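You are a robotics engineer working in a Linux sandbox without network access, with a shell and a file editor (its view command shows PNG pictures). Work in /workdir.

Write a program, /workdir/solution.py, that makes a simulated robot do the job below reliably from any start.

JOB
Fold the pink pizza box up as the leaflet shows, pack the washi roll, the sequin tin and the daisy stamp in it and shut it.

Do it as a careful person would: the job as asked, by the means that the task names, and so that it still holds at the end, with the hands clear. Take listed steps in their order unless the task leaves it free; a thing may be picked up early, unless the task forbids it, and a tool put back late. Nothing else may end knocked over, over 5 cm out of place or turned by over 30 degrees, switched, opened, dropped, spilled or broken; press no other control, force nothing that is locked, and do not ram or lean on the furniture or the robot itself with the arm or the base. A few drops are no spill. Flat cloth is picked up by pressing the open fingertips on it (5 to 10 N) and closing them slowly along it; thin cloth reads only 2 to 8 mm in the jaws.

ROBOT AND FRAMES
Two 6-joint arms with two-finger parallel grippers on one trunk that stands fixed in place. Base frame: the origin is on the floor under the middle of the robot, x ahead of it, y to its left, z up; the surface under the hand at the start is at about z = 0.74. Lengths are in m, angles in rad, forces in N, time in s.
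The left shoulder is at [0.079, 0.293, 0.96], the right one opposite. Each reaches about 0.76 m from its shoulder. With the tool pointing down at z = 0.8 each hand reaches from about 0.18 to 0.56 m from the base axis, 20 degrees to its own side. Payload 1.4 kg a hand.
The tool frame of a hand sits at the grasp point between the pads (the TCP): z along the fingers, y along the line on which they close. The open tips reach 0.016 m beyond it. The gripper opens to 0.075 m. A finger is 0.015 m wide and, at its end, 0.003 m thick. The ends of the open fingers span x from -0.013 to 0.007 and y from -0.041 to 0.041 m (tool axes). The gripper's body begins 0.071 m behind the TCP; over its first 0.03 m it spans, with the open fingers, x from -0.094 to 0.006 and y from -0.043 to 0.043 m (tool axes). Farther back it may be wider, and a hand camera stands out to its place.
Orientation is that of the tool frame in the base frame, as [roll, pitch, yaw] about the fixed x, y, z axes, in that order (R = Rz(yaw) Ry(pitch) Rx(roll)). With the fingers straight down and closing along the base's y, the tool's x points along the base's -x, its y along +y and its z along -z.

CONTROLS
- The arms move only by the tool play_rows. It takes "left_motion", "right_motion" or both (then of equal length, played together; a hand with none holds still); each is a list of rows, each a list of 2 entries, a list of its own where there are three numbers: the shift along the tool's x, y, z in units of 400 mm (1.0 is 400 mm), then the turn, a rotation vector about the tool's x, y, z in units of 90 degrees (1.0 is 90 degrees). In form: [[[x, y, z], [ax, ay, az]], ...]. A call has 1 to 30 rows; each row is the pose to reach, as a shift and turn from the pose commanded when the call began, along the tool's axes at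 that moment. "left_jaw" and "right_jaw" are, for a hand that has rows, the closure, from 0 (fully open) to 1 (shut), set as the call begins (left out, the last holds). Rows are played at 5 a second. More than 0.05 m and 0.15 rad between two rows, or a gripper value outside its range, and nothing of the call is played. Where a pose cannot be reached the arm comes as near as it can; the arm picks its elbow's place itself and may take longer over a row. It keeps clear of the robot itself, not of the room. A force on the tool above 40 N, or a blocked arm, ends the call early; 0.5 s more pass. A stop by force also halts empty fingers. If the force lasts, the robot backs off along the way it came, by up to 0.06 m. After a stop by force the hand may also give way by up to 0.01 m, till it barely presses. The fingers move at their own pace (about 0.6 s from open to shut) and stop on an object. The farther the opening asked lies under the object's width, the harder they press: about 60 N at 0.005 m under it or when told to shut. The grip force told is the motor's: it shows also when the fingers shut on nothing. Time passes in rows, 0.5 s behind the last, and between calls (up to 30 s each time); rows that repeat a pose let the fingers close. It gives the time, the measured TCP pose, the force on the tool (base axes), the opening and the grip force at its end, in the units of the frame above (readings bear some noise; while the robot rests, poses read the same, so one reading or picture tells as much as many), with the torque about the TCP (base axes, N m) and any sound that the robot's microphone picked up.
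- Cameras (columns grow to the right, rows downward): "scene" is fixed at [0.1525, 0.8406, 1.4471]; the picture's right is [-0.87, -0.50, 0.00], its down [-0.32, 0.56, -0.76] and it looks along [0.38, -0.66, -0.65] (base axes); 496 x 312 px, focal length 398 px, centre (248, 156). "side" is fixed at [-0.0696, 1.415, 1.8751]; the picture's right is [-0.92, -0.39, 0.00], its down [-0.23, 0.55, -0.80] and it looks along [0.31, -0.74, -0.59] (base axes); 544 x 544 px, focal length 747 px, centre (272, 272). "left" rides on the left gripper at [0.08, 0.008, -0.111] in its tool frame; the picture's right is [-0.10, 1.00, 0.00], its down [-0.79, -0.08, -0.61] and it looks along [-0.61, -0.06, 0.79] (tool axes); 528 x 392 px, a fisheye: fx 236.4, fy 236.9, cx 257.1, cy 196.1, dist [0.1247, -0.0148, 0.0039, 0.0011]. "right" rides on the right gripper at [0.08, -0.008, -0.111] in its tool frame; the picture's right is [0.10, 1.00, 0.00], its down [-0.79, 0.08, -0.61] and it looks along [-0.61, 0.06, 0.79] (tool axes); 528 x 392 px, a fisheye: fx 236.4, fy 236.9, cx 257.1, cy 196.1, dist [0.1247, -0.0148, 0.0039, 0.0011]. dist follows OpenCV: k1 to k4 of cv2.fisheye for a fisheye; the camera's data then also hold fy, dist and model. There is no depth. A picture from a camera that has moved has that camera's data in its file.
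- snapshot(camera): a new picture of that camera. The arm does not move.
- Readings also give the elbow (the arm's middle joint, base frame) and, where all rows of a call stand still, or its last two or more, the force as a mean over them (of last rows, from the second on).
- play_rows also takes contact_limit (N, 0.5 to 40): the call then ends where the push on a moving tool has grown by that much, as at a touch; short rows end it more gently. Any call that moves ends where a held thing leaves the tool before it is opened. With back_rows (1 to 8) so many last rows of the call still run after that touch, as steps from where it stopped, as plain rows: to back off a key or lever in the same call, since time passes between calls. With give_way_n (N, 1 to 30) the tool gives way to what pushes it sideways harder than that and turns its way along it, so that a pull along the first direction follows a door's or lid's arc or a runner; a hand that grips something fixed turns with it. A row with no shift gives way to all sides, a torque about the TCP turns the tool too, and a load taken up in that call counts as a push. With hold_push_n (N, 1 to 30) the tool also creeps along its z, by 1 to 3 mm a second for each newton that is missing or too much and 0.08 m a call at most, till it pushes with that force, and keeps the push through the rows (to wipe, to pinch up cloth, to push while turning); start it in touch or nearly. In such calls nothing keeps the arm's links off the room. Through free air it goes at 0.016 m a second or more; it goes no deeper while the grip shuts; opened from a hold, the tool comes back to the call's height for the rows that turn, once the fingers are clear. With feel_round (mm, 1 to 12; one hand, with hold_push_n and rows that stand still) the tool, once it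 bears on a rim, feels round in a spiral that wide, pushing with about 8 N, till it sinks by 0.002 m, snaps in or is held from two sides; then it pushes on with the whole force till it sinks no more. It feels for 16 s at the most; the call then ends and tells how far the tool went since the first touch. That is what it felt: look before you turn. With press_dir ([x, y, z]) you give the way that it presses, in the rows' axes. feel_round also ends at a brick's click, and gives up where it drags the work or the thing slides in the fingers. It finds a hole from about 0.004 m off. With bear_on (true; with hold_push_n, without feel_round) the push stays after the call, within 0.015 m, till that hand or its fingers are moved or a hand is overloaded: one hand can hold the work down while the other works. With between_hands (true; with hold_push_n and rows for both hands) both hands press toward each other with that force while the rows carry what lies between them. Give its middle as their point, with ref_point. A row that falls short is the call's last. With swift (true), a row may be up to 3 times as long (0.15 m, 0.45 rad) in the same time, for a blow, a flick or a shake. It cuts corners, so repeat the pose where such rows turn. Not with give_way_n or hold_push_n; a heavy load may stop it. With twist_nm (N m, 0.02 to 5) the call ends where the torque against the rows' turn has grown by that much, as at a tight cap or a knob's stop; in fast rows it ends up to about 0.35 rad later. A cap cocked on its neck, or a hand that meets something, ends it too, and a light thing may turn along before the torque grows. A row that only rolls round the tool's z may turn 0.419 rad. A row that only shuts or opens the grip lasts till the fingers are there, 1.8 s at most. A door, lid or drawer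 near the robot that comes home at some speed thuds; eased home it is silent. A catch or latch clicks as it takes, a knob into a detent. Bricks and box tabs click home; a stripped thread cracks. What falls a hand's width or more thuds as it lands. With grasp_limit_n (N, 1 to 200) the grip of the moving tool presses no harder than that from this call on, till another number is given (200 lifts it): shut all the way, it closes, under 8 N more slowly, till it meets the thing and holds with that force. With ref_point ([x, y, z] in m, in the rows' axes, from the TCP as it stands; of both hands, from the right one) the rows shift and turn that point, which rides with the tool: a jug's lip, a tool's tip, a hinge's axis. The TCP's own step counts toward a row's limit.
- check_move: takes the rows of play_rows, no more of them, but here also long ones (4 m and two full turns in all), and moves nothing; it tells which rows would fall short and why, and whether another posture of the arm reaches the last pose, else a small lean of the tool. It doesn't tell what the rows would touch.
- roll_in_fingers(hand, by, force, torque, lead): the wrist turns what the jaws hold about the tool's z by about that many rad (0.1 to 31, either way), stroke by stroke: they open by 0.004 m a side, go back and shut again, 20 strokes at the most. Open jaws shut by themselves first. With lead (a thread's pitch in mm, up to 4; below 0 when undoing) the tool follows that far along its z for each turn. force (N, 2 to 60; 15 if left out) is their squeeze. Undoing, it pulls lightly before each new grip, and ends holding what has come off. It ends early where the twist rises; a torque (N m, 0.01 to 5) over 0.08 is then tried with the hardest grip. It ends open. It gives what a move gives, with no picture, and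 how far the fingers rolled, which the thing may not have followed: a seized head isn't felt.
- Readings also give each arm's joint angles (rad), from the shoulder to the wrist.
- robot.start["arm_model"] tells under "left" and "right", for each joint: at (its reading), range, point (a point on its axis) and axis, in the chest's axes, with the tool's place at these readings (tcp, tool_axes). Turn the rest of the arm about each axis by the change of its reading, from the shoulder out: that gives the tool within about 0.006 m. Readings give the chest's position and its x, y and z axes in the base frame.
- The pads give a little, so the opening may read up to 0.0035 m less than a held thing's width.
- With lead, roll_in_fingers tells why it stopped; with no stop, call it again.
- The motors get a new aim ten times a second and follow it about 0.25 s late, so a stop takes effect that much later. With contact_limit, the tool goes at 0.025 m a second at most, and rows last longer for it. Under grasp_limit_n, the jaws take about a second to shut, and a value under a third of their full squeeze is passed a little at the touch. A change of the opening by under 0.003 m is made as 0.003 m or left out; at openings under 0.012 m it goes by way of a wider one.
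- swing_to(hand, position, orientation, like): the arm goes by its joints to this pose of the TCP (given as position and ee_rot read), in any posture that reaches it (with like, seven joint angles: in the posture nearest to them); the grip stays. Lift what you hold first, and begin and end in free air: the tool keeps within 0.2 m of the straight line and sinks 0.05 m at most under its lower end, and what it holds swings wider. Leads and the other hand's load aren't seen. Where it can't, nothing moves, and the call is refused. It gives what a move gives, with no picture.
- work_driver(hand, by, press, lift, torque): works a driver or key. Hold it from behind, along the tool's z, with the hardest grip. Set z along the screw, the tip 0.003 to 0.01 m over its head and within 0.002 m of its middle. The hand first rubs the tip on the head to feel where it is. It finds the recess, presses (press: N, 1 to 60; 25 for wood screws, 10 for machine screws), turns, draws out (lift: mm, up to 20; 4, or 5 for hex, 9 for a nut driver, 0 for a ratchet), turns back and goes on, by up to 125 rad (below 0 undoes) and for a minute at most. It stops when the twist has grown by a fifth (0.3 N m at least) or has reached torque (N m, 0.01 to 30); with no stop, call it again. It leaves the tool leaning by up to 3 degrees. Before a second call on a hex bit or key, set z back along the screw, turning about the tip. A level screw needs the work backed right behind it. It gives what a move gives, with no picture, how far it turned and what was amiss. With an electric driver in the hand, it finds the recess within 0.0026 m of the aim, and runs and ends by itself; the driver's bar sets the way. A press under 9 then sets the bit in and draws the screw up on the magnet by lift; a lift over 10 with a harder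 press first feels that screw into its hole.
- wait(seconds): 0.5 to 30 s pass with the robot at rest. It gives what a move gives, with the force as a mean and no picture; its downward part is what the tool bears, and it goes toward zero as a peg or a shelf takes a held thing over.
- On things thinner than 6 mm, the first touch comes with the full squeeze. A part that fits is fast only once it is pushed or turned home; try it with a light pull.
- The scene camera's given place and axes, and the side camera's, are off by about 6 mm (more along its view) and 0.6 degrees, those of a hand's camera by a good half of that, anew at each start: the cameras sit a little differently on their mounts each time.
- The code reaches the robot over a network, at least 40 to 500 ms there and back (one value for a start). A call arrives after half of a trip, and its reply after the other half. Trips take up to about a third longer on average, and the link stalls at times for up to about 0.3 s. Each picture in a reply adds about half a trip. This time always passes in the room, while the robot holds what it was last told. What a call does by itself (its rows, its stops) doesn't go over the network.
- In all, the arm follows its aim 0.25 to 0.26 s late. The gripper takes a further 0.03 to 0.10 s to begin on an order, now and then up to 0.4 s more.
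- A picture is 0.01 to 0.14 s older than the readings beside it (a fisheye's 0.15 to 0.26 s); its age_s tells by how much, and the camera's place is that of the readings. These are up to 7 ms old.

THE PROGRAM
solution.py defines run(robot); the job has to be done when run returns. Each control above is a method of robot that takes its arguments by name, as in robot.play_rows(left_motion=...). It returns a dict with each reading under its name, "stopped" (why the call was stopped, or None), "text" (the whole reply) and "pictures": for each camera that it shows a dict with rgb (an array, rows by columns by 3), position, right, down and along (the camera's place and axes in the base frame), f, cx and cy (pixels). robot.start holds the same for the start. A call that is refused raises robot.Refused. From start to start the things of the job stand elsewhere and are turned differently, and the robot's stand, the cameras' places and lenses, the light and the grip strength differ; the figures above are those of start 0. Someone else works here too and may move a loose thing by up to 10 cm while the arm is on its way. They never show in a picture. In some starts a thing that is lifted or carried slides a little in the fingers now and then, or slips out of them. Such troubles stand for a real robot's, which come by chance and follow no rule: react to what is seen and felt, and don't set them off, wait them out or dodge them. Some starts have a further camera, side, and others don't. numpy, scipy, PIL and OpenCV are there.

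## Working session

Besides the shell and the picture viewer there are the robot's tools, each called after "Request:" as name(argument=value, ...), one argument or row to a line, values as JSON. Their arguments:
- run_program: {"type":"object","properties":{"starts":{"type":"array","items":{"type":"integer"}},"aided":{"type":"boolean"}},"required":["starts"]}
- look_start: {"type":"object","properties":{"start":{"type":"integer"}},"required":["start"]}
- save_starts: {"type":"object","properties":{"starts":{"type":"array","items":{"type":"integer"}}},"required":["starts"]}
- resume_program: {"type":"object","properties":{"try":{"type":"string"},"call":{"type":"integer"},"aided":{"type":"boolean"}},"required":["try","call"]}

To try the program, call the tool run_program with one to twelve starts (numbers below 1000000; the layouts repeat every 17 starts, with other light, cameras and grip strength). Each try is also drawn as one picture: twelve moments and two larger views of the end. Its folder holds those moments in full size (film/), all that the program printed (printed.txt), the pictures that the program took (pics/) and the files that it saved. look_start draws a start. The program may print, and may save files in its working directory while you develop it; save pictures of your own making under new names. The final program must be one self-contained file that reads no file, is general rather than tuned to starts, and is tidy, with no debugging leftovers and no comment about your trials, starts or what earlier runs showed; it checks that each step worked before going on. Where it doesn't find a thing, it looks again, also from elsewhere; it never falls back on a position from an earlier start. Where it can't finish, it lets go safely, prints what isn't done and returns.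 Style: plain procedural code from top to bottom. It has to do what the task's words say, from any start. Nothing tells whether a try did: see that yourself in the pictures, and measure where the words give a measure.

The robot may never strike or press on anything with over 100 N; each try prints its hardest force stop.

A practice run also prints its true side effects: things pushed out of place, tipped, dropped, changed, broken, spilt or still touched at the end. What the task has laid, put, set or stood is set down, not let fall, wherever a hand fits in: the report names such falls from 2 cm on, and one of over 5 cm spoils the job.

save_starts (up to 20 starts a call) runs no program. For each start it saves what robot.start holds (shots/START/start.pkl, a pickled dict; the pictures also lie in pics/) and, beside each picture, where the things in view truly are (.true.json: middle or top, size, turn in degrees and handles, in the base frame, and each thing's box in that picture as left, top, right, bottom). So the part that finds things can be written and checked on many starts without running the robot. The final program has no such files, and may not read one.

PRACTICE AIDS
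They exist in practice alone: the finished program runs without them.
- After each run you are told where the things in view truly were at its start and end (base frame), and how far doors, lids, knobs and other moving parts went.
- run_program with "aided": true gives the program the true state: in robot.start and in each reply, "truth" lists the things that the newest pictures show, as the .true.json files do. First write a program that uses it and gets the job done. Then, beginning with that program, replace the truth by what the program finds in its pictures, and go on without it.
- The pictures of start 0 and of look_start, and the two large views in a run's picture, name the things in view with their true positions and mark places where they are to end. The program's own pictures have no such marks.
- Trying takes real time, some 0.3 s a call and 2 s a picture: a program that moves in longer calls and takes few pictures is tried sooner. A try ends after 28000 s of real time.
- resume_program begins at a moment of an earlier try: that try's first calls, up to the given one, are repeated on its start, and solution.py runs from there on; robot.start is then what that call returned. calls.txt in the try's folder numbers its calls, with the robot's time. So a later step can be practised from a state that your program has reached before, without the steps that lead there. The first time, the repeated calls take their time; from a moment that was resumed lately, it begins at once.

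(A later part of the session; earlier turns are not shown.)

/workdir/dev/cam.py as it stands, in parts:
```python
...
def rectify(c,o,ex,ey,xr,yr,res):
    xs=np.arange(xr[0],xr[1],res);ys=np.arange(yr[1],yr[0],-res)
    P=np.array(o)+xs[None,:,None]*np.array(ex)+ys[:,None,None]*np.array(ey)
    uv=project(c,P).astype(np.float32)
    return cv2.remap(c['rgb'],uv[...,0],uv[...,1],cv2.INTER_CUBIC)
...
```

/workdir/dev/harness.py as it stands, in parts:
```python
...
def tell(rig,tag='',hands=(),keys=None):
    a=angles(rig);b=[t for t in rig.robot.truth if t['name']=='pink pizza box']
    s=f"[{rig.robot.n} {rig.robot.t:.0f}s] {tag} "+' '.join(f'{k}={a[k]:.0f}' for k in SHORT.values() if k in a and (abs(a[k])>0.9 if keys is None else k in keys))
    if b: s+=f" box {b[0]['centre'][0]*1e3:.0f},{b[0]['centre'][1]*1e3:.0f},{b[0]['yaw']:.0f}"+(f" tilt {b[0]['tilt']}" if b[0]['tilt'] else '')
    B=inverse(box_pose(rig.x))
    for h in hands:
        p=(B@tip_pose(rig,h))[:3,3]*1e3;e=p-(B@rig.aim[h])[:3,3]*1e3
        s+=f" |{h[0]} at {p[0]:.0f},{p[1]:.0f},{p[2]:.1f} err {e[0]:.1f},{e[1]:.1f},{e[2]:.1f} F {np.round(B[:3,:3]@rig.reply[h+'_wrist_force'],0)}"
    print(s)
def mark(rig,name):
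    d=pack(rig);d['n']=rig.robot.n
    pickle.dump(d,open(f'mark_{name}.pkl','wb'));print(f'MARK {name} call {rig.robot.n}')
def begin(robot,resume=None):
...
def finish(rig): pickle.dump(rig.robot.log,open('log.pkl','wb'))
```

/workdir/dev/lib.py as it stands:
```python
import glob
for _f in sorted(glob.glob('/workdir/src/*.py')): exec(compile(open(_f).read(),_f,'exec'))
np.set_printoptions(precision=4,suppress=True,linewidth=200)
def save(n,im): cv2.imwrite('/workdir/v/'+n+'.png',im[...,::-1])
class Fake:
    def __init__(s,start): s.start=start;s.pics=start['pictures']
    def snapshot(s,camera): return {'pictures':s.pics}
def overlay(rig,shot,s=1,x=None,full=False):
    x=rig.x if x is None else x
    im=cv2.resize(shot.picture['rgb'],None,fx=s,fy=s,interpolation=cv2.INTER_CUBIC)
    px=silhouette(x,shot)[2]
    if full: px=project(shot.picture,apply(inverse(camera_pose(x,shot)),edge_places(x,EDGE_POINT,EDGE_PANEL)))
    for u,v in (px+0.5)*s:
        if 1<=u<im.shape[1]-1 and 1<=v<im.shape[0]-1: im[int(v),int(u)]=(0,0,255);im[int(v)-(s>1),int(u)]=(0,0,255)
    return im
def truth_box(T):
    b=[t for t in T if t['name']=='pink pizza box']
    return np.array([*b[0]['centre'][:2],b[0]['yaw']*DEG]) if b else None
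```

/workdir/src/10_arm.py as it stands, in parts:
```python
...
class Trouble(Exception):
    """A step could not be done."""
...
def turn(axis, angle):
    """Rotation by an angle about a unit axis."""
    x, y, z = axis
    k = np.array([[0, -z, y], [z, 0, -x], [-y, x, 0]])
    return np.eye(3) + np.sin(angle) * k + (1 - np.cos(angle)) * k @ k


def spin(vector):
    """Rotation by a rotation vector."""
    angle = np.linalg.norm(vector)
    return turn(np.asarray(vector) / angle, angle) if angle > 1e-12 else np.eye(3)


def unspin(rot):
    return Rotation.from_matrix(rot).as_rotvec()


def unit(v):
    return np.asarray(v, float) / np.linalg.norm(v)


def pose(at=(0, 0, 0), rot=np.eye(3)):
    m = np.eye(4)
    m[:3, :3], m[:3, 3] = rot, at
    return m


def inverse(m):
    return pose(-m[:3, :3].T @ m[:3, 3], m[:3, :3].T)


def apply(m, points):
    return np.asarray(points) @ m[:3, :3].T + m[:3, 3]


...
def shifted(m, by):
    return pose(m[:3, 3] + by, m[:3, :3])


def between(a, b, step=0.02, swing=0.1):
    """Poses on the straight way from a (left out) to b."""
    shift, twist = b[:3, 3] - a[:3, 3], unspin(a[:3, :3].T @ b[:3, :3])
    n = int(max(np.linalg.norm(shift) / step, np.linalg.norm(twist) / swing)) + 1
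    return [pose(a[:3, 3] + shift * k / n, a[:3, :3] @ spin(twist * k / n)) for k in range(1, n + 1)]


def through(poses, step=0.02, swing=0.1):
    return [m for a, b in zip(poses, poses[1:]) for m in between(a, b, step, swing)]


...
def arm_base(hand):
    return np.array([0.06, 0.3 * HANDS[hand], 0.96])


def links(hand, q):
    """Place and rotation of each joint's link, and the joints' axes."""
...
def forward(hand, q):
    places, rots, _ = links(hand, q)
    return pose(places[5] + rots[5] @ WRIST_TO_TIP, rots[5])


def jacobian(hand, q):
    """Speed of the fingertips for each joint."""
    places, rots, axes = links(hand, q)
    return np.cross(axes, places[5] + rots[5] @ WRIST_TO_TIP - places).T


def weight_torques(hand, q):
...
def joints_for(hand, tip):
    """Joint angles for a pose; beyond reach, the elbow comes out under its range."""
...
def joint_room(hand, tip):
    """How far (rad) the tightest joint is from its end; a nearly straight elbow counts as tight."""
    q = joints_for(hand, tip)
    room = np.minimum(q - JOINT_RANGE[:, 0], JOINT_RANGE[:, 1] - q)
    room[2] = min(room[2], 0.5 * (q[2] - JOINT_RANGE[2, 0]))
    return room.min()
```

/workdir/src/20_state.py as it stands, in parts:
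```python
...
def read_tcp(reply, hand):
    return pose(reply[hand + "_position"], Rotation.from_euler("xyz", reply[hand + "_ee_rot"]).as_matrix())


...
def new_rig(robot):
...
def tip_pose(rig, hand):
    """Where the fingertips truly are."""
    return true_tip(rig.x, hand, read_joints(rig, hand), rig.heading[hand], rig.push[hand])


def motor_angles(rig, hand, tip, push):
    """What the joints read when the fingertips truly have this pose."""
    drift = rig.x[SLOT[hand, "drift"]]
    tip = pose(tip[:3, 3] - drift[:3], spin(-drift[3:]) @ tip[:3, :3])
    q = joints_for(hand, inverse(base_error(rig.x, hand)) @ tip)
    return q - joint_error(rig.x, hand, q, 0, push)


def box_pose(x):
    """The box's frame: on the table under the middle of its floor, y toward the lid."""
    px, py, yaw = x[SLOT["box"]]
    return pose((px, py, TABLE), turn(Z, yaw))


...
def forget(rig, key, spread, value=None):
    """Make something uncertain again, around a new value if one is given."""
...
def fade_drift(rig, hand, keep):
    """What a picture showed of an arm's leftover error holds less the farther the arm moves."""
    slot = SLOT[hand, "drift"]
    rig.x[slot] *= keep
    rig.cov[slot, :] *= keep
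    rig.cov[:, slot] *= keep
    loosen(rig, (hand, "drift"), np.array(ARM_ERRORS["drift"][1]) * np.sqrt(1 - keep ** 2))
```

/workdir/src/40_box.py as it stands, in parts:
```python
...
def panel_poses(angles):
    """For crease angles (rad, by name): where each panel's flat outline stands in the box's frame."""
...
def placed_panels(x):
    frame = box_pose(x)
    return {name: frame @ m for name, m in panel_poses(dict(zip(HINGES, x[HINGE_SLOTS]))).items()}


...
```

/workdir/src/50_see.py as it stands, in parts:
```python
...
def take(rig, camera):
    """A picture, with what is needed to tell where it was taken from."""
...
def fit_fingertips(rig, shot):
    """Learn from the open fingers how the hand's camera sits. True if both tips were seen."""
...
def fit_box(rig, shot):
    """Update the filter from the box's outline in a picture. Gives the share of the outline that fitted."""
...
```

View /workdir/v/a.png

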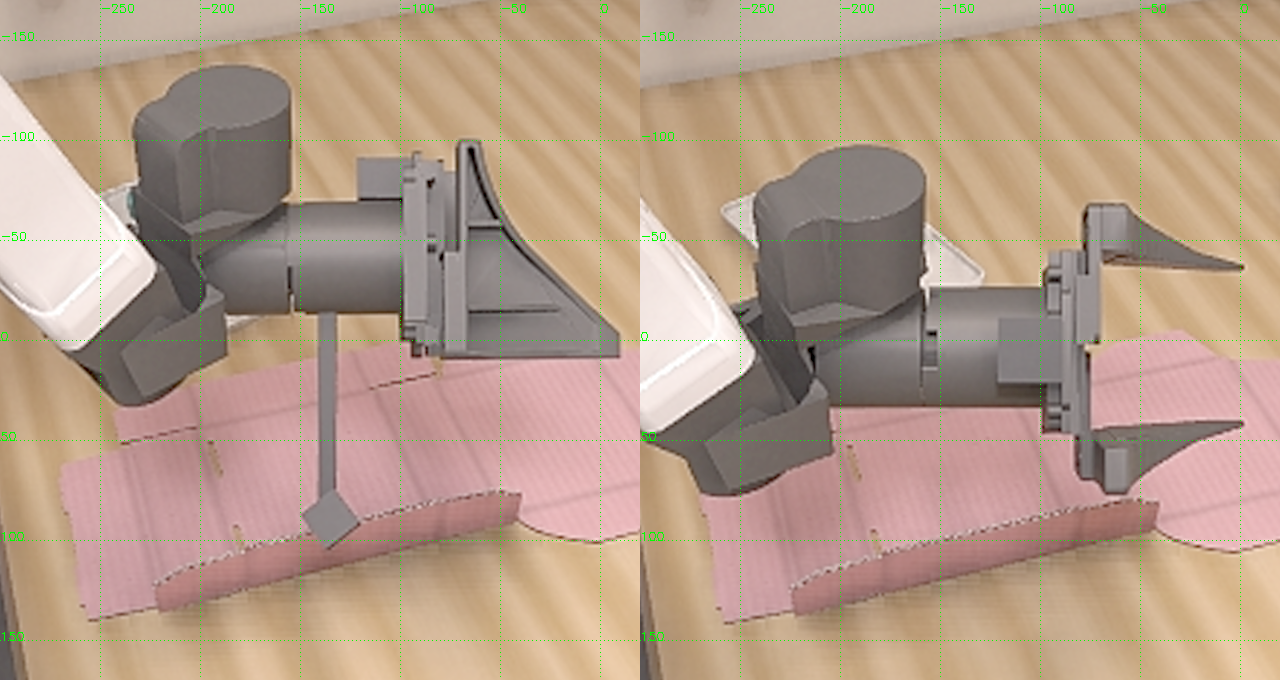

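```bash
cd /workdir; cat runs/007_start8/solution.py; cat runs/007_start8/printed.txt | head -30; cat dev/top1.py dev/cam.py
```

```text
import sys; sys.path.insert(0,'/workdir/dev')
from harness import *
def run(robot):
    rig=begin(robot)
    try: work(rig)
    finally: finish(rig)
def work(rig):
    rig.x[SLOT['box']]=truth_box(rig.robot.truth)
    B=box_pose(rig.x)
    follow(rig,{h:between(rig.aim[h],parked(h),0.04,0.14) for h in HANDS})
    print(fit_box(rig,take(rig,'scene')))
    for h in ('right','left'):
        for k,(tilt,roll,z) in enumerate(((15,0,0.16),(30,-60,0.10),(35,50,0.08),(25,0,0.07))):
            out=unit((B[:3,3]-arm_base(h))*[1,1,0])
            go(rig,h,easy_pose(h,B[:3,3]-0.06*out+Z*z,tilt,roll),step=0.035,swing=0.13)
            shot=take(rig,h)
            if k==0: print(fit_fingertips(rig,shot))
            print(h,fit_box(rig,shot));tell(rig,'',[h])
        if h=='right': go(rig,h,easy_pose(h,(0.33,-0.1,0.9),20),step=0.035)
    B=box_pose(rig.x);bx=B[:3,0]
    P=lambda x,y,z:apply(B,np.array([x,y,z])*MM)
    L=lambda x,y,z:hand_pose('left',P(x,y,z),bx*np.sin(30*DEG)-Z*np.cos(30*DEG),bx)
    go(rig,'left',L(-140,0,60),jaw=1,step=0.03)
    go(rig,'right',easy_pose('right',P(35,0,30),30),jaw=1,step=0.03);tell(rig,'over',['right'])
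    go(rig,'right',easy_pose('right',P(35,0,7),30),step=0.005);tell(rig,'near',['right'])
    for f in (2,5,8):
        go(rig,'right',easy_pose('right',P(35,0,5),30),push={'right':-Z*f},rest=3);tell(rig,'press%d'%f,['right'])
    go(rig,'left',L(-138,0,15),step=0.01);fit_box(rig,take(rig,'left'));tell(rig,'over',['left'])
    take(rig,'scene')
    mark(rig,'held')
    B=box_pose(rig.x)
    go(rig,'left',L(-136,0,1),step=0.005,push={'left':-Z*2});tell(rig,'table',['left'])
    go(rig,'left',L(-125,0,1),step=0.004,push={'left':-Z*1.5+bx*3});tell(rig,'edge',['left'])
    take(rig,'left')
    for a0,a1 in ((0,10),(10,25),(25,45)):
        A=np.arange(a0+2.5,a1+0.1,2.5)*DEG
        follow(rig,{'left':[L(-76.5-48.5*np.cos(a),0,1+48.5*np.sin(a)) for a in A]},push={'left':[2.5*(bx*np.cos(a)-Z*np.sin(a)*0.5) for a in A]});tell(rig,'arc%d'%a1,['left'])
    take(rig,'left');take(rig,'scene')
    mark(rig,'lifted')
0.3593220338983051
True
right 0.7561837455830389
[4 8s]   box 380,124,-89 |r at 63,-33,155.3 err 12.1,-2.8,-4.7 F [ 6. -4. -2.]
right 0.755656108597285
[6 13s]   box 380,124,-89 |r at 49,-32,96.7 err 1.0,-0.2,-3.3 F [-4.  3. -0.]
right 0.75
[8 18s]   box 380,124,-89 |r at 52,-30,74.2 err 3.8,1.0,-5.8 F [-4.  2. -1.]
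right 0.7545787545787546
[10 23s]   box 380,124,-89 |r at 49,-32,69.4 err 1.5,-1.0,-0.6 F [ 3. -3.  0.]
True
left 0.8102766798418972
[13 29s]   box 380,124,-89 |l at -36,-50,158.7 err -4.3,-4.9,-1.3 F [-2. -3. -2.]
left 0.7791666666666667
[15 34s]   box 380,124,-89 |l at -33,-45,97.9 err -1.2,-1.3,-2.1 F [ 2.  3. -0.]
left 0.8495575221238938
[17 39s]   box 380,124,-89 |l at -31,-49,76.2 err -0.8,-5.0,-3.8 F [0. 1. 0.]
left 0.7782258064516129
[19 44s]   box 380,124,-89 |l at -33,-45,67.4 err -2.5,-1.4,-2.6 F [-3. -3.  1.]
[21 51s] over  box 380,124,-89 |r at 38,-4,25.3 err 2.8,-4.5,-4.7 F [ 4. -3.  1.]
[22 53s] near  box 381,124,-89 |r at 36,-3,6.8 err 1.3,-2.6,-0.2 F [-0. -1.  3.]
[23 54s] press2  box 381,125,-89 |r at 36,-2,6.0 err 0.5,-2.1,1.0 F [ 4. -6.  6.]
[24 56s] press5  box 381,125,-89 |r at 36,-2,5.1 err 0.9,-2.2,0.1 F [ 2. -2.  8.]
[25 57s] press8  box 381,125,-89 |r at 36,-3,4.1 err 1.0,-3.0,-0.9 F [ 3. -4. 12.]
[27 59s] over  box 381,125,-89 |l at -137,-1,13.7 err 1.6,-1.6,-1.3 F [-1. -1.  2.]
MARK held call 28
[29 63s] table  box 381,125,-89 |l at -139,-3,0.9 err -2.5,-3.5,-0.1 F [-4. -0.  8.]
[30 65s] edge  box 381,124,-89 |l at -126,-3,1.9 err -1.4,-3.4,0.9 F [-8.  3.  1.]
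[32 67s] arc10  box 381,124,-89 |l at -117,-4,10.7 err 7.5,-3.5,1.3 F [-0.  1. -3.]
[33 69s] arc25  box 381,124,-89 |l at -114,-1,22.6 err 6.9,-1.3,1.1 F [-1.  0. -1.]
import pickle
from model import *
ims=[]
for s in range(17):
    d=pickle.load(open(f'../shots/{s}/start.pkl','rb'))
    im=rectify(d['pictures']['scene'],[0,0,0.74],[0,-1,0],[1,0,0],(-0.65,0.45),(0.0,0.95),0.0037)
    im=np.ascontiguousarray(im)
    for x in np.arange(0.1,0.95,0.1):
        for y in np.arange(-0.4,0.65,0.1):
            cv2.circle(im,(int((0.65-y)/0.0037),int((0.95-x)/0.0037)),2 if abs(y)<0.01 or abs(x-0.4)<0.01 else 1,(0,0,255),-1)
    cv2.putText(im,str(s),(5,25),0,0.8,(0,255,0),2)
    ims.append(im)
ims+=[ims[0]*0]*3
save('a',np.vstack([np.hstack(ims[i*5:i*5+5]) for i in range(4)]))
import numpy as np,cv2
def project(c,P):
    P=np.asarray(P,float)-c['position']
    x=P@c['right'];y=P@c['down'];z=P@c['along']
    if c.get('model')=='fisheye':
        r=np.hypot(x,y)+1e-12;t=np.arctan2(r,z);k=c['dist'];t2=t*t
        d=t*(1+t2*(k[0]+t2*(k[1]+t2*(k[2]+t2*k[3]))))/r
        return np.stack([c['cx']+c['f']*x*d,c['cy']+c['fy']*y*d],-1)
    return np.stack([c['cx']+c['f']*x/z,c['cy']+c['f']*y/z],-1)
def rays(c,uv):
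    uv=np.asarray(uv,float)
    x=(uv[...,0]-c['cx'])/c['f'];y=(uv[...,1]-c['cy'])/c.get('fy',c['f'])
    if c.get('model')=='fisheye':
        d=np.hypot(x,y)+1e-12;k=c['dist'];g=np.linspace(0,1.6,400);g2=g*g
        t=np.interp(d,g*(1+g2*(k[0]+g2*(k[1]+g2*(k[2]+g2*k[3])))),g)
        x,y,z=x/d*np.sin(t),y/d*np.sin(t),np.cos(t)
    else: z=np.ones_like(x)
    v=x[...,None]*c['right']+y[...,None]*c['down']+z[...,None]*c['along']
    return v/np.linalg.norm(v,axis=-1,keepdims=True)
def rectify(c,o,ex,ey,xr,yr,res):
    xs=np.arange(xr[0],xr[1],res);ys=np.arange(yr[1],yr[0],-res)
    P=np.array(o)+xs[None,:,None]*np.array(ex)+ys[:,None,None]*np.array(ey)
    uv=project(c,P).astype(np.float32)
    return cv2.remap(c['rgb'],uv[...,0],uv[...,1],cv2.INTER_CUBIC)
def save(n,im): cv2.imwrite('/workdir/v/'+n+'.png',im[...,::-1])
```

```bash
cd /workdir; cat > /tmp/a.py <<'EOF'
import sys,pickle,json; sys.path.insert(0,'/workdir/dev')
from lib import *
import cam
ims=[];res=0.0045
for s in range(17):
    d=pickle.load(open(f'shots/{s}/start.pkl','rb'))
    im=np.ascontiguousarray(cam.rectify(d['pictures']['scene'],[0,0,0.74],[0,-1,0],[1,0,0],(-0.65,0.40),(0.02,0.90),res))
    x=np.zeros(ENDS[-1]);x[SLOT['box']]=(0.36,0.21,-np.pi/2)
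    for n,m in placed_panels(x).items():
        p=apply(m,OUTLINES[n]);cv2.polylines(im,[np.c_[(0.65-p[:,1])/res,(0.90-p[:,0])/res].round().astype(np.int32)],True,(0,0,255))
    cv2.putText(im,str(s),(5,25),0,0.8,(0,255,0),2)
    ims.append(im)
ims+=[ims[0]*0]
save('a',np.vstack([np.hstack(ims[i*6:i*6+6]) for i in range(3)]))
EOF
python3 /tmp/a.py
```

```text
(no output)
```

View /workdir/v/a.png

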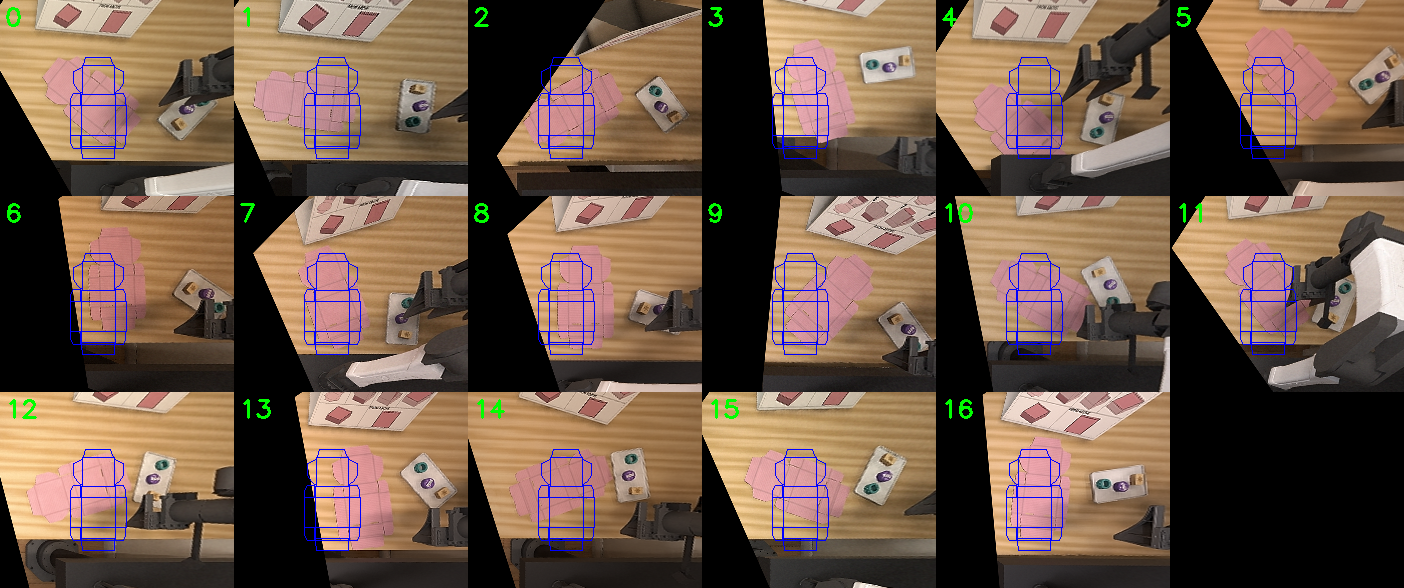

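```bash
cd /workdir; cat > src/30_move.py <<'EOF'
# ---------------------------------------------------------------- moving

NO_PUSH = np.zeros(3)


def dead_band(hand, q):
    """How far each joint trails its order through friction."""
    return np.array([0.007, 0.014, 0.014, 0.014, 0.013, 0.013]) + [0, 0.001, 0, 0, 0, 0] * np.abs(weight_torques(hand, q))


def blend(a, b, share):
    twist = unspin(a[:3, :3].T @ b[:3, :3])
    return pose(a[:3, 3] + share * (b[:3, 3] - a[:3, 3]), a[:3, :3] @ spin(share * twist))


def play(rig, orders, jaws=None, **options):
    """Send TCP poses to the robot as rows, both hands in step."""
    count = max(len(path) for path in orders.values())
    paths = {hand: [rig.ordered[hand]] + path + path[-1:] * (count - len(path)) for hand, path in orders.items()}
    steps = []
    for i in range(count):
        parts = max(len(between(path[i], path[i + 1], 0.048, 0.145)) for path in paths.values())
        for k in range(1, parts + 1):
            steps.append({hand: blend(path[i], path[i + 1], k / parts) for hand, path in paths.items()})
    for first in range(0, len(steps), 30):
        batch = steps[first:first + 30]
        call = dict(options)
        for hand in paths:
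            back = inverse(rig.ordered[hand])
            rows = [back @ step[hand] for step in batch]
            call[hand + "_motion"] = [[(m[:3, 3] / 0.4).tolist(), (unspin(m[:3, :3]) / (np.pi / 2)).tolist()] for m in rows]
            if jaws and hand in jaws:
                call[hand + "_jaw"] = rig.jaw[hand] = float(jaws[hand])
        rig.reply = rig.robot.play_rows(**call)
        cause = rig.reply["stopped"] or next((key for key in rig.reply if "out of reach" in key), None)
        for hand in paths:
            rig.ordered[hand] = read_tcp(rig.reply, hand) if cause else batch[-1][hand]
            if cause:
                rig.push[hand] = NO_PUSH
                rig.aim[hand] = tip_pose(rig, hand)
        if cause:
            raise Trouble(f"a move ended early: {cause}")


def follow(rig, paths, pushes=None, jaws=None, rest=1, **options):
    """Move the fingertips through poses, one a row, leading each joint by its friction.

    pushes gives a hand a force (base axes) to bear on what it touches: one to build up to, or one a row."""
    orders = {}
    for hand, path in paths.items():
        before = start = motor_angles(rig, hand, rig.aim[hand], rig.push[hand])
        forces = np.asarray((pushes or {}).get(hand, rig.push[hand]), float)
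        if forces.ndim == 1:
            path = path + path[-1:] * (int(np.linalg.norm(forces - rig.push[hand]) / 2.5) - len(path))
            forces = np.linspace(rig.push[hand], forces, len(path) + 1)[1:]
        orders[hand] = []
        last = joints_for(hand, rig.aim[hand])
        for tip, force in zip(path, forces):
            if joint_room(hand, tip) < -0.02:
                raise Trouble(f"the {hand} arm can't reach {np.round(tip[:3, 3], 3)}")
            q, plain = motor_angles(rig, hand, tip, force), joints_for(hand, tip)
            heading = rig.heading[hand] = np.clip(rig.heading[hand] + (plain - last) / 0.002, -1, 1)
            lead = heading * (dead_band(hand, q) + BACKLASH) + jacobian(hand, q).T @ force / STIFFNESS
            ordered = np.clip(q + lead, JOINT_RANGE[:, 0] + 0.01, JOINT_RANGE[:, 1] - 0.01)
            orders[hand].append(forward(hand, ordered) @ TIP_TO_TCP)
            before, last = q, plain
        orders[hand] += orders[hand][-1:] * rest
        rig.aim[hand], rig.push[hand] = path[-1], forces[-1]
        fade_drift(rig, hand, np.exp(-np.linalg.norm(before - start)))
    play(rig, orders, jaws, **options)


def go(rig, hand, *poses, jaw=None, push=None, step=0.02, swing=0.1, **options):
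    """Move one hand along straight lines through the poses."""
    follow(rig, {hand: through([rig.aim[hand], *poses], step, swing)},
           None if push is None else {hand: push}, None if jaw is None else {hand: jaw}, **options)


def bear(rig, **pushes):
    """Change what the hands push with, where they are."""
    follow(rig, {hand: [rig.aim[hand]] for hand in pushes}, pushes)


def arc_by_joints(hand, a, b):
    """Poses from a (left out) to b with all joints turning evenly."""
    qa, qb = joints_for(hand, a), joints_for(hand, b)
    count = int(max(np.abs(qb - qa).max() / 0.11, np.linalg.norm(b[:3, 3] - a[:3, 3]) / 0.03)) + 1
    return [forward(hand, qa + (qb - qa) * k / count) for k in range(1, count + 1)]


def raised(tip, height):
    """The same pose, no lower than a height over the table."""
    return shifted(tip, Z * max(TABLE + height - tip[2, 3], 0))


def travel_path(rig, hand, tip, height):
    """Up to a height over the table, across and down to a pose."""
    a, b = raised(rig.aim[hand], height), raised(tip, height)
    across = [raised(m, height) for m in arc_by_joints(hand, a, b)]
    return between(rig.aim[hand], a, 0.02) + across + between(b, tip, 0.02)


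def travel(rig, height=0.09, jaws=None, **tips):
    follow(rig, {hand: travel_path(rig, hand, tip, height) for hand, tip in tips.items()}, jaws=jaws, rest=2)
EOF
cat > src/60_hand.py <<'EOF'
# ---------------------------------------------------------------- placing a hand

def hand_pose(hand, at, pointing, closing):
    """Fingertips at a place, pointing one way and closing along another; the wrist the easier way round."""
    z = unit(pointing)
    y = unit(closing - (closing @ z) * z)
    choices = [pose(at, np.array([np.cross(s * y, z), s * y, z]).T) for s in (1, -1)]
    return max(choices, key=lambda tip: joint_room(hand, tip))


def easy_pose(hand, at, tilt=None, roll=0.0):
    """Fingertips at a place, tilted away from the shoulder (by default as reach asks) and rolled about the fingers."""
    out = np.asarray(at) - arm_base(hand)
    if tilt is None:
        tilt = np.interp(np.hypot(out[0], out[1]), [0.25, 0.42, 0.55, 0.64], [0, 12, 27, 42])
    return pose(at, turn(Z, np.arctan2(out[1], out[0])) @ turn(Y, -tilt * DEG) @ turn(Z, roll * DEG) @ DOWN)


def pressing_pose(hand, spot):
    """Shut fingers standing on a spot with their lower corner."""
    return easy_pose(hand, spot) @ pose((-0.006, 0, 0))


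def parked(hand):
    return easy_pose(hand, (0.27, 0.42 * HANDS[hand], 0.93), 0)


HAND_BALLS = np.array([[-8, 0, -15, 18], [-25, 0, -45, 32], [-25, 20, -85, 40], [-25, -20, -85, 40], [-70, 20, -85, 38],
                       [-70, -20, -85, 38], [-44, 0, -135, 32], [-44, 0, -185, 36], [25, 0, -142, 20],
                       [55, 0, -142, 20], [86, 0, -138, 22]]) * MM


def arm_balls(hand, tip):
    """Middles and radii of balls that cover a hand and its forearm."""
    places, rots, _ = links(hand, joints_for(hand, tip))
    arm = [places[4] + rots[3][:, 0] * 0.06] + list(np.linspace(places[2], places[3], 6))
    return np.vstack([apply(tip, HAND_BALLS[:, :3]), arm]), np.r_[HAND_BALLS[:, 3], np.full(len(arm), 0.045)]


def arm_gap(left, right):
    """The free distance between the two arms, given as balls."""
    return (np.linalg.norm(left[0][:, None] - right[0], axis=2) - left[1][:, None] - right[1]).min()
EOF
cat > src/65_drag.py <<'EOF'
# ---------------------------------------------------------------- sliding the box about

TRAY_LINE, LEAFLET_LINE, EDGE_LINE = 0.075, 0.64, 0.30


def frame_at(place):
    return pose((place[0], place[1], TABLE), turn(Z, place[2]))


def slide_path(rig, goal):
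    """Places (x, y, yaw) to the goal: first away from the tray and the leaflet, then round, then in."""
    here = rig.x[SLOT["box"]].copy()
    goal = np.array([goal[0], goal[1], here[2] + (goal[2] - here[2] + np.pi) % (2 * np.pi) - np.pi])
    panels = panel_poses(dict(zip(HINGES, rig.x[HINGE_SLOTS])))
    corners = np.vstack([apply(panels[name], OUTLINES[name]) for name in PANELS])
    marks = [here]
    for place in np.linspace(here, goal, int(abs(goal[2] - here[2]) / 0.1) + 1, endpoint=False):
        spread = apply(frame_at(place), corners)
        marks.append(place + [min(LEAFLET_LINE - spread[:, 0].max(), 0), max(TRAY_LINE - spread[:, 1].min(), 0), 0])
    marks.append(goal)
    return [place for a, b in zip(marks, marks[1:])
            for place in np.linspace(a, b, int(np.linalg.norm((b - a) * [1, 1, 0.15]) / 0.012) + 2)[1:]]


def pick_spots(rig, places, spots):
    """The spots for the two hands that take the box farthest along the places, and how far that is."""
    frames = [box_pose(rig.x)] + [frame_at(place) for place in places]
    balls = {hand: [] for hand in HANDS}
    for hand in HANDS:
        for spot in spots:
            balls[hand].append([])
            for frame in frames:
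                at = apply(frame, spot)
                tip = pressing_pose(hand, at)
                if at[0] < EDGE_LINE or joint_room(hand, tip) < 0.1:
                    break
                balls[hand][-1].append(arm_balls(hand, tip))
    best = (0, 0, None, None)
    for left, left_balls in zip(spots, balls["left"]):
        for right, right_balls in zip(spots, balls["right"]):
            gaps = [arm_gap(a, b) for a, b in zip(left_balls, right_balls)]
            count = np.argmax(np.array(gaps + [0]) < 0.025) - 1
            apart = np.linalg.norm(left - right)
            if apart > 0.11 and (count, -abs(apart - 0.2)) > best[:2]:
                best = (count, -abs(apart - 0.2), left, right)
    if best[0] < 1:
        raise Trouble("the box lies where the two hands can't slide it")
    return {"left": best[2], "right": best[3]}, best[0]


def slide_once(rig, goal, spots):
    """Press on the box with both hands and slide it toward the goal as far as they can go."""
    places = slide_path(rig, goal)
    chosen, count = pick_spots(rig, places, [np.array([x, y, 2.8]) * MM for x, y in spots])
    down = {hand: pressing_pose(hand, apply(box_pose(rig.x), spot)) for hand, spot in chosen.items()}
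    travel(rig, jaws={"left": 1, "right": 1}, **{hand: shifted(tip, 0.015 * Z) for hand, tip in down.items()})
    follow(rig, {hand: between(rig.aim[hand], tip, 0.004) for hand, tip in down.items()})
    bear(rig, left=-6 * Z, right=-6 * Z)
    follow(rig, {hand: [pressing_pose(hand, apply(frame_at(place), spot)) for place in places[:count]]
                 for hand, spot in chosen.items()})
    bear(rig, left=NO_PUSH, right=NO_PUSH)
    follow(rig, {hand: between(rig.aim[hand], raised(rig.aim[hand], 0.09), 0.012) for hand in HANDS})
    forget(rig, "box", [0.008, 0.008, 0.08], places[count - 1])
    print(chosen, count, len(places))
EOF
cat > src/62_look.py <<'EOF'
# ---------------------------------------------------------------- looking

def look(rig, *cameras):
    """Fit the box in new pictures. Gives the best share of its outline that fitted."""
    return max(fit_box(rig, take(rig, camera)) for camera in cameras)


def learn_arms(rig):
    """Show each hand's camera the box from several postures, which tells that arm's errors."""
    for hand in ("right", "left"):
        middle = box_pose(rig.x)[:3, 3]
        out = middle - arm_base(hand)
        spot = middle - unit(out * [1, 1, 0]) * max(0.06, np.hypot(out[0], out[1]) - 0.52)
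        for tilt, roll, height in ((20, 0, 0.16), (30, -60, 0.10), (35, 50, 0.08), (25, 0, 0.07)):
            travel(rig, 0.07, **{hand: easy_pose(hand, spot + Z * height, tilt, roll)})
            shot = take(rig, hand)
            if height > 0.15:
                fit_fingertips(rig, shot)
            fit_box(rig, shot)
        if hand == "right":
            travel(rig, right=easy_pose(hand, (0.33, -0.15, 0.88)))
EOF
python3 - <<'EOF'
s=open('/workdir/dev/harness.py').read()
s=s.replace("""    B=inverse(box_pose(rig.x))
""","""    B=inverse(box_pose(rig.x))
    if b:
        e=rig.x[SLOT['box']]-truth_box(rig.robot.truth);s+=f" est{e[0]*1e3:+.0f}{e[1]*1e3:+.0f}{((e[2]/DEG+180)%360-180):+.0f}"
""")
s=s.replace("np.round(B[:3,:3]@rig.reply[h+'_wrist_force'],0)","np.round(B[:3,:3]@rig.reply[h+'_wrist_force']).astype(int)")
open('/workdir/dev/harness.py','w').write(s)
EOF
cat > solution.py <<'EOF'
import sys; sys.path.insert(0,'/workdir/dev')
from harness import *
def run(robot):
    rig=begin(robot)
    try: work(rig)
    finally: finish(rig)
FLAT=[(0,y) for y in (-145,-95,-45,0,45,93,140,185,225)]+[(x,y) for x in (-100,100) for y in (-45,0,45)]
def work(rig):
    rig.x[SLOT['box']]=truth_box(rig.robot.truth)
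    travel(rig,left=parked('left'),right=parked('right'))
    print(look(rig,'scene'))
    learn_arms(rig);tell(rig,'learnt')
    goal=np.array([0.35,0.21,-90*DEG])
    for k in range(4):
        slide_once(rig,goal,FLAT);tell(rig,'slid')
        print(look(rig,'left','right'));tell(rig,'seen')
        e=rig.x[SLOT['box']]-goal
        if np.hypot(e[0],e[1])<0.01 and abs(e[2])<4*DEG: break
    mark(rig,'placed')
EOF
cat > /tmp/a.py <<'EOF'
import sys,pickle,json,time; sys.path.insert(0,'/workdir/dev')
from lib import *
FLAT=[(0,y) for y in (-145,-95,-45,0,45,93,140,185,225)]+[(x,y) for x in (-100,100) for y in (-45,0,45)]
for s in range(17):
    d=pickle.load(open(f'shots/{s}/start.pkl','rb'));rig=new_rig(Fake(d))
    rig.x[SLOT['box']]=truth_box(json.load(open(f'shots/{s}/pics/000_scene.true.json'))['things']);o=[];t=time.time()
    for k in range(4):
        P=slide_path(rig,(0.35,0.21,-90*DEG))
        c,n=pick_spots(rig,P,[np.array([x,y,2.8])*MM for x,y in FLAT]);rig.x[SLOT['box']]=P[n-1]
        o.append(((c['left'][:2]*1e3).astype(int).tolist(),(c['right'][:2]*1e3).astype(int).tolist(),int(n),len(P)))
        if n==len(P): break
    print(s,o,round(time.time()-t,1))
EOF
python3 /tmp/a.py
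```

```text
0 [([-100, 0], [100, 0], 23, 23)] 0.5
1 [([0, 225], [0, -45], 31, 31)] 0.6
2 [([0, 225], [0, -45], 55, 55)] 1.1
3 [([-100, 0], [100, 0], 19, 19)] 0.5
4 [([0, 225], [100, 45], 17, 17)] 0.2
5 [([-100, 0], [100, 0], 33, 33)] 0.9
6 [([-100, -45], [100, -45], 13, 13)] 0.5
7 [([-100, 0], [100, 0], 13, 13)] 0.3
8 [([-100, -45], [100, -45], 8, 8)] 0.3
9 [([-100, 0], [100, 0], 32, 32)] 0.8
10 [([-100, 0], [100, -45], 33, 33)] 0.7
11 [([-100, 0], [100, 0], 22, 22)] 0.4
12 [([0, 93], [0, -95], 27, 40), ([-100, 0], [100, 0], 15, 15)] 0.8
13 [([-100, 45], [100, 45], 14, 14)] 0.3
14 [([-100, 0], [100, 45], 34, 34)] 0.6
15 [([0, 225], [0, -45], 33, 33)] 0.5
16 [([-100, 0], [100, 0], 7, 7)] 0.2
```

Request:
run_program(
  starts=[12,14],
  aided=true,
)

```text
start 12: the program ran to its end; ended at 88 s after 35 calls; force stops 0; side effects: none; picture: runs/017_start12/film.png
truly, at the start (base frame, m): pink pizza box middle [0.477, 0.243, 0.741], turned 16.0 degrees; washi roll middle [0.566, -0.067, 0.752], turned 75.0 degrees; pink pizza box inside top [0.476, 0.244, 0.743], turned 16.0 degrees; sequin tin middle [0.503, -0.025, 0.752], turned 87.0 degrees; daisy stamp middle [0.428, -0.026, 0.753], turned 67.0 degrees; pink pizza box left back ear middle [0.355, 0.304, 0.741], turned to 0.0 degrees (shut 90.0, open 0.0); pink pizza box left side middle [0.38, 0.215, 0.741], turned to -0.0 degrees (shut 90.0, open 0.0); pink pizza box left lid wing middle [0.34, 0.395, 0.741], turned to 0.0 degrees (shut 90.0, open 0.0); pink pizza box left front ear middle [0.407, 0.124, 0.741], turned to -0.0 degrees (shut 90.0, open 0.0); pink pizza box back wall middle [0.451, 0.332, 0.741], turned to -0.0 degrees (shut 90.0, open 0.0); pink pizza box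 lid middle [0.427, 0.417, 0.741], turned to 0.0 degrees (shut 90.0, open 0.0); pink pizza box front wall middle [0.503, 0.153, 0.741], turned to -0.0 degrees (shut 90.0, open 0.0); pink pizza box wall top middle [0.51, 0.127, 0.741], turned to -0.0 degrees (shut 90.0, open 0.0); pink pizza box inner wall middle [0.518, 0.101, 0.741], turned to 0.0 degrees (shut 90.0, open 0.0); pink pizza box right back ear middle [0.548, 0.359, 0.741], turned to 0.0 degrees (shut 90.0, open 0.0); pink pizza box right side middle [0.574, 0.27, 0.741], turned to -0.0 degrees (shut 90.0, open 0.0)
truly, at the end (base frame, m): pink pizza box middle [0.37, 0.177, 0.742], turned -45.0 degrees; washi roll middle [0.562, -0.079, 0.752], turned 86.0 degrees; pink pizza box inside top [0.372, 0.178, 0.743], turned -45.0 degrees; sequin tin middle [0.493, -0.05, 0.752], turned 98.0 degrees; daisy stamp middle [0.419, -0.065, 0.753], turned 78.0 degrees; pink pizza box left back ear middle [0.364, 0.314, 0.742], turned to 0.0 degrees (shut 90.0, open 0.0); pink pizza box front wall middle [0.305, 0.111, 0.742], turned to 0.1 degrees (shut 90.0, open 0.0); pink pizza box wall top middle [0.286, 0.091, 0.742], turned to 0.1 degrees (shut 90.0, open 0.0); pink pizza box right front ear middle [0.375, 0.039, 0.742], turned to 0.1 degrees (shut 90.0, open 0.0); pink pizza box inner wall middle [0.267, 0.072, 0.742], turned to -0.0 degrees (shut 90.0, open 0.0); pink pizza box left side middle [0.299, 0.248, 0.742], turned to -0.0 degrees (shut 90.0, open 0.0); pink pizza box right side middle [0.442, 0.106, 0.742], turned to 0.0 degrees (shut 90.0, open 0.0); pink pizza box left lid wing middle [0.436, 0.371, 0.742], turned to 0.2 degrees (shut 90.0, open 0.0); pink pizza box back wall middle [0.436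, 0.244, 0.742], turned to -0.0 degrees (shut 90.0, open 0.0); pink pizza box left front ear middle [0.232, 0.18, 0.742], turned to 0.1 degrees (shut 90.0, open 0.0); pink pizza box lid middle [0.498, 0.306, 0.742], turned to 0.0 degrees (shut 90.0, open 0.0)
truly, parts that move: pink pizza box left back ear turns from 90 (shut) to 0 (open) degrees: 0 at the start, 0 to 0.1 on the way, 0 at the end; pink pizza box left side turns from 90 (shut) to 0 (open) degrees: -0 at the start, -0.1 to -0 on the way, -0 at the end; pink pizza box left lid wing turns from 90 (shut) to 0 (open) degrees: 0 at the start, 0 to 0.2 on the way, 0.2 at the end; pink pizza box left front ear turns from 90 (shut) to 0 (open) degrees: -0 at the start, -0 to 0.1 on the way, 0.1 at the end; pink pizza box back wall turns from 90 (shut) to 0 (open) degrees: -0 at the start, -0 to -0 on the way, -0 at the end; pink pizza box lid turns from 90 (shut) to 0 (open) degrees: 0 at the start, 0 to 0 on the way, 0 at the end; pink pizza box front wall turns from 90 (shut) to 0 (open) degrees: -0 at the start, -0 to 0.1 on the way, 0.1 at the end; pink pizza box wall top turns from 90 (shut) to 0 (open) degrees: -0 at the start, -0 to 0.1 on the way, 0.1 at the end
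0.7326388888888888
[19 50s] learnt  box 477,243,16 est+5-0-0
{'left': array([0.    , 0.093 , 0.0028]), 'right': array([ 0.    , -0.095 ,  0.0028])} 27 40
[25 69s] slid  box 418,222,-16 est-41+18-38
0.12550607287449392
[27 69s] seen  box 418,222,-16 est-41+18-38
{'left': array([-0.1   ,  0.    ,  0.0028]), 'right': array([0.1   , 0.    , 0.0028])} 15 15
[33 86s] slid  box 370,177,-45 est-20+33-45
0.07423580786026202
[35 86s] seen  box 370,177,-45 est-20+33-45
MARK placed call 35

start 14: the program ran to its end; ended at 76 s after 28 calls; force stops 0; side effects: none; picture: runs/017_start14/film.png
truly, at the start (base frame, m): pink pizza box middle [0.46, 0.279, 0.741], turned -160.0 degrees; washi roll middle [0.593, -0.082, 0.752], turned 99.0 degrees; pink pizza box inside top [0.461, 0.277, 0.743], turned -160.0 degrees; sequin tin middle [0.518, -0.07, 0.752], turned 111.0 degrees; daisy stamp middle [0.45, -0.101, 0.753], turned 91.0 degrees; pink pizza box right back ear middle [0.398, 0.157, 0.741], turned to 0.0 degrees (shut 90.0, open 0.0); pink pizza box right side middle [0.366, 0.244, 0.741], turned to -0.0 degrees (shut 90.0, open 0.0); goods tray middle [0.52, -0.082, 0.746], turned 99.0 degrees; pink pizza box right lid wing middle [0.439, 0.075, 0.741], turned to 0.0 degrees (shut 90.0, open 0.0); pink pizza box right front ear middle [0.333, 0.333, 0.741], turned to -0.0 degrees (shut 90.0, open 0.0); pink pizza box back wall middle [0.492, 0.191, 0.741], turned to -0.0 degrees (shut 90.0, open 0.0); pink pizza box lid flap middle [0.551, 0.03, 0.741], turned to 0.0 degrees (shut 90.0, open 0.0); pink pizza box lid middle [0.522, 0.108, 0.741], turned to 0.0 degrees (shut 90.0, open 0.0); pink pizza box front wall middle [0.428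, 0.366, 0.741], turned to -0.0 degrees (shut 90.0, open 0.0); pink pizza box wall top middle [0.419, 0.392, 0.741], turned to -0.0 degrees (shut 90.0, open 0.0); pink pizza box inner wall middle [0.41, 0.417, 0.741], turned to 0.0 degrees (shut 90.0, open 0.0)
truly, at the end (base frame, m): pink pizza box middle [0.387, 0.248, 0.742], turned -120.0 degrees; washi roll middle [0.593, -0.082, 0.752], turned 99.0 degrees; pink pizza box inside top [0.389, 0.247, 0.743], turned -120.0 degrees; sequin tin middle [0.518, -0.07, 0.752], turned 111.0 degrees; daisy stamp middle [0.45, -0.101, 0.753], turned 91.0 degrees; pink pizza box right back ear middle [0.418, 0.114, 0.742], turned to 0.0 degrees (shut 90.0, open 0.0); pink pizza box front wall middle [0.306, 0.294, 0.742], turned to 0.0 degrees (shut 90.0, open 0.0); pink pizza box wall top middle [0.283, 0.308, 0.742], turned to 0.0 degrees (shut 90.0, open 0.0); pink pizza box left front ear middle [0.355, 0.382, 0.742], turned to 0.3 degrees (shut 90.0, open 0.0); pink pizza box right side middle [0.337, 0.16, 0.742], turned to -0.0 degrees (shut 90.0, open 0.0); pink pizza box left side middle [0.437, 0.335, 0.742], turned to 0.2 degrees (shut 90.0, open 0.0); pink pizza box inner wall middle [0.259, 0.321, 0.742], turned to 0.0 degrees (shut 90.0, open 0.0); pink pizza box right lid wing middle [0.502, 0.078, 0.742], turned to 0.1 degrees (shut 90.0, open 0.0); pink pizza box back wall middle [0.468, 0.201, 0.742], turned to -0.0 degrees (shut 90.0, open 0.0); pink pizza box right front ear middle [0.255, 0.208, 0.742], turned to 0.2 degrees (shut 90.0, open 0.0); pink pizza box lid middle [0.545, 0.158, 0.742], turned to 0.0 degrees (shut 90.0, open 0.0)
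truly, parts that move: pink pizza box right back ear turns from 90 (shut) to 0 (open) degrees: 0 at the start, 0 to 0.3 on the way, 0 at the end; pink pizza box right side turns from 90 (shut) to 0 (open) degrees: -0 at the start, -0.1 to -0 on the way, -0 at the end; pink pizza box right lid wing turns from 90 (shut) to 0 (open) degrees: 0 at the start, 0 to 0.1 on the way, 0.1 at the end; pink pizza box right front ear turns from 90 (shut) to 0 (open) degrees: -0 at the start, -0 to 0.3 on the way, 0.2 at the end; pink pizza box back wall turns from 90 (shut) to 0 (open) degrees: -0 at the start, -0 to -0 on the way, -0 at the end; pink pizza box lid flap turns from 90 (shut) to 0 (open) degrees: 0 at the start, 0 to 0 on the way, 0 at the end; pink pizza box lid turns from 90 (shut) to 0 (open) degrees: 0 at the start, 0 to 0 on the way, 0 at the end; pink pizza box front wall turns from 90 (shut) to 0 (open) degrees: -0 at the start, -0 to -0 on the way, 0 at the end
0.8076923076923077
[19 52s] learnt  box 460,279,-160 est+6+2+0
{'left': array([-0.1   ,  0.    ,  0.0028]), 'right': array([0.1   , 0.045 , 0.0028])} 34 34
[26 74s] slid  box 387,248,-120 est-37-38+30
0.09386281588447654
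[28 74s] seen  box 387,248,-120 est-37-38+30
MARK placed call 28
```

```bash
cd /workdir; cat > solution.py <<'EOF'
import sys; sys.path.insert(0,'/workdir/dev')
from harness import *
def run(robot):
    rig=begin(robot,('017_start14','placed'))
    try: work(rig)
    finally: finish(rig)
def work(rig):
    rig.x[SLOT['box']]=truth_box(rig.robot.truth)
    travel(rig,right=parked('right'))
    h='left';sgn=1
    for jaw,tilt,roll,F in ((1,0,0,8),(0.3,0,0,8),(1,25,0,8),(1,-12,0,8),(1,25,90,8),(0.5,25,90,8),(1,25,0,18),(1,0,0,3),(1,0,0,18)):
        b0=truth_box(rig.robot.truth)
        m=easy_pose(h,np.array([b0[0]-0.02,b0[1],TABLE+0.004+(0.008 if jaw==0.5 else 0)]),tilt,roll)
        travel(rig,0.03,jaws={h:jaw},left=shifted(m,0.012*Z));go(rig,h,m,step=0.004);bear(rig,left=-F*Z)
        b0=truth_box(rig.robot.truth);p0=tip_pose(rig,h)[:3,3]
        go(rig,h,shifted(m,sgn*0.06*Y),step=0.008)
        b1=truth_box(rig.robot.truth);p1=tip_pose(rig,h)[:3,3];f=rig.reply['left_wrist_force']
        bear(rig,left=NO_PUSH)
        b2=truth_box(rig.robot.truth);p2=tip_pose(rig,h)[:3,3]
        print(jaw,tilt,roll,F,'hand',((p1-p0)*1e3).round(),((p2-p0)*1e3).round(),'box',((b1-b0)*[1e3,1e3,57]).round(),((b2-b0)*[1e3,1e3,57]).round(),f)
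        go(rig,h,shifted(rig.aim[h],0.02*Z),step=0.007)
        sgn=1 if b2[1]<0.28 else -1
EOF
```

```text
(no output)
```

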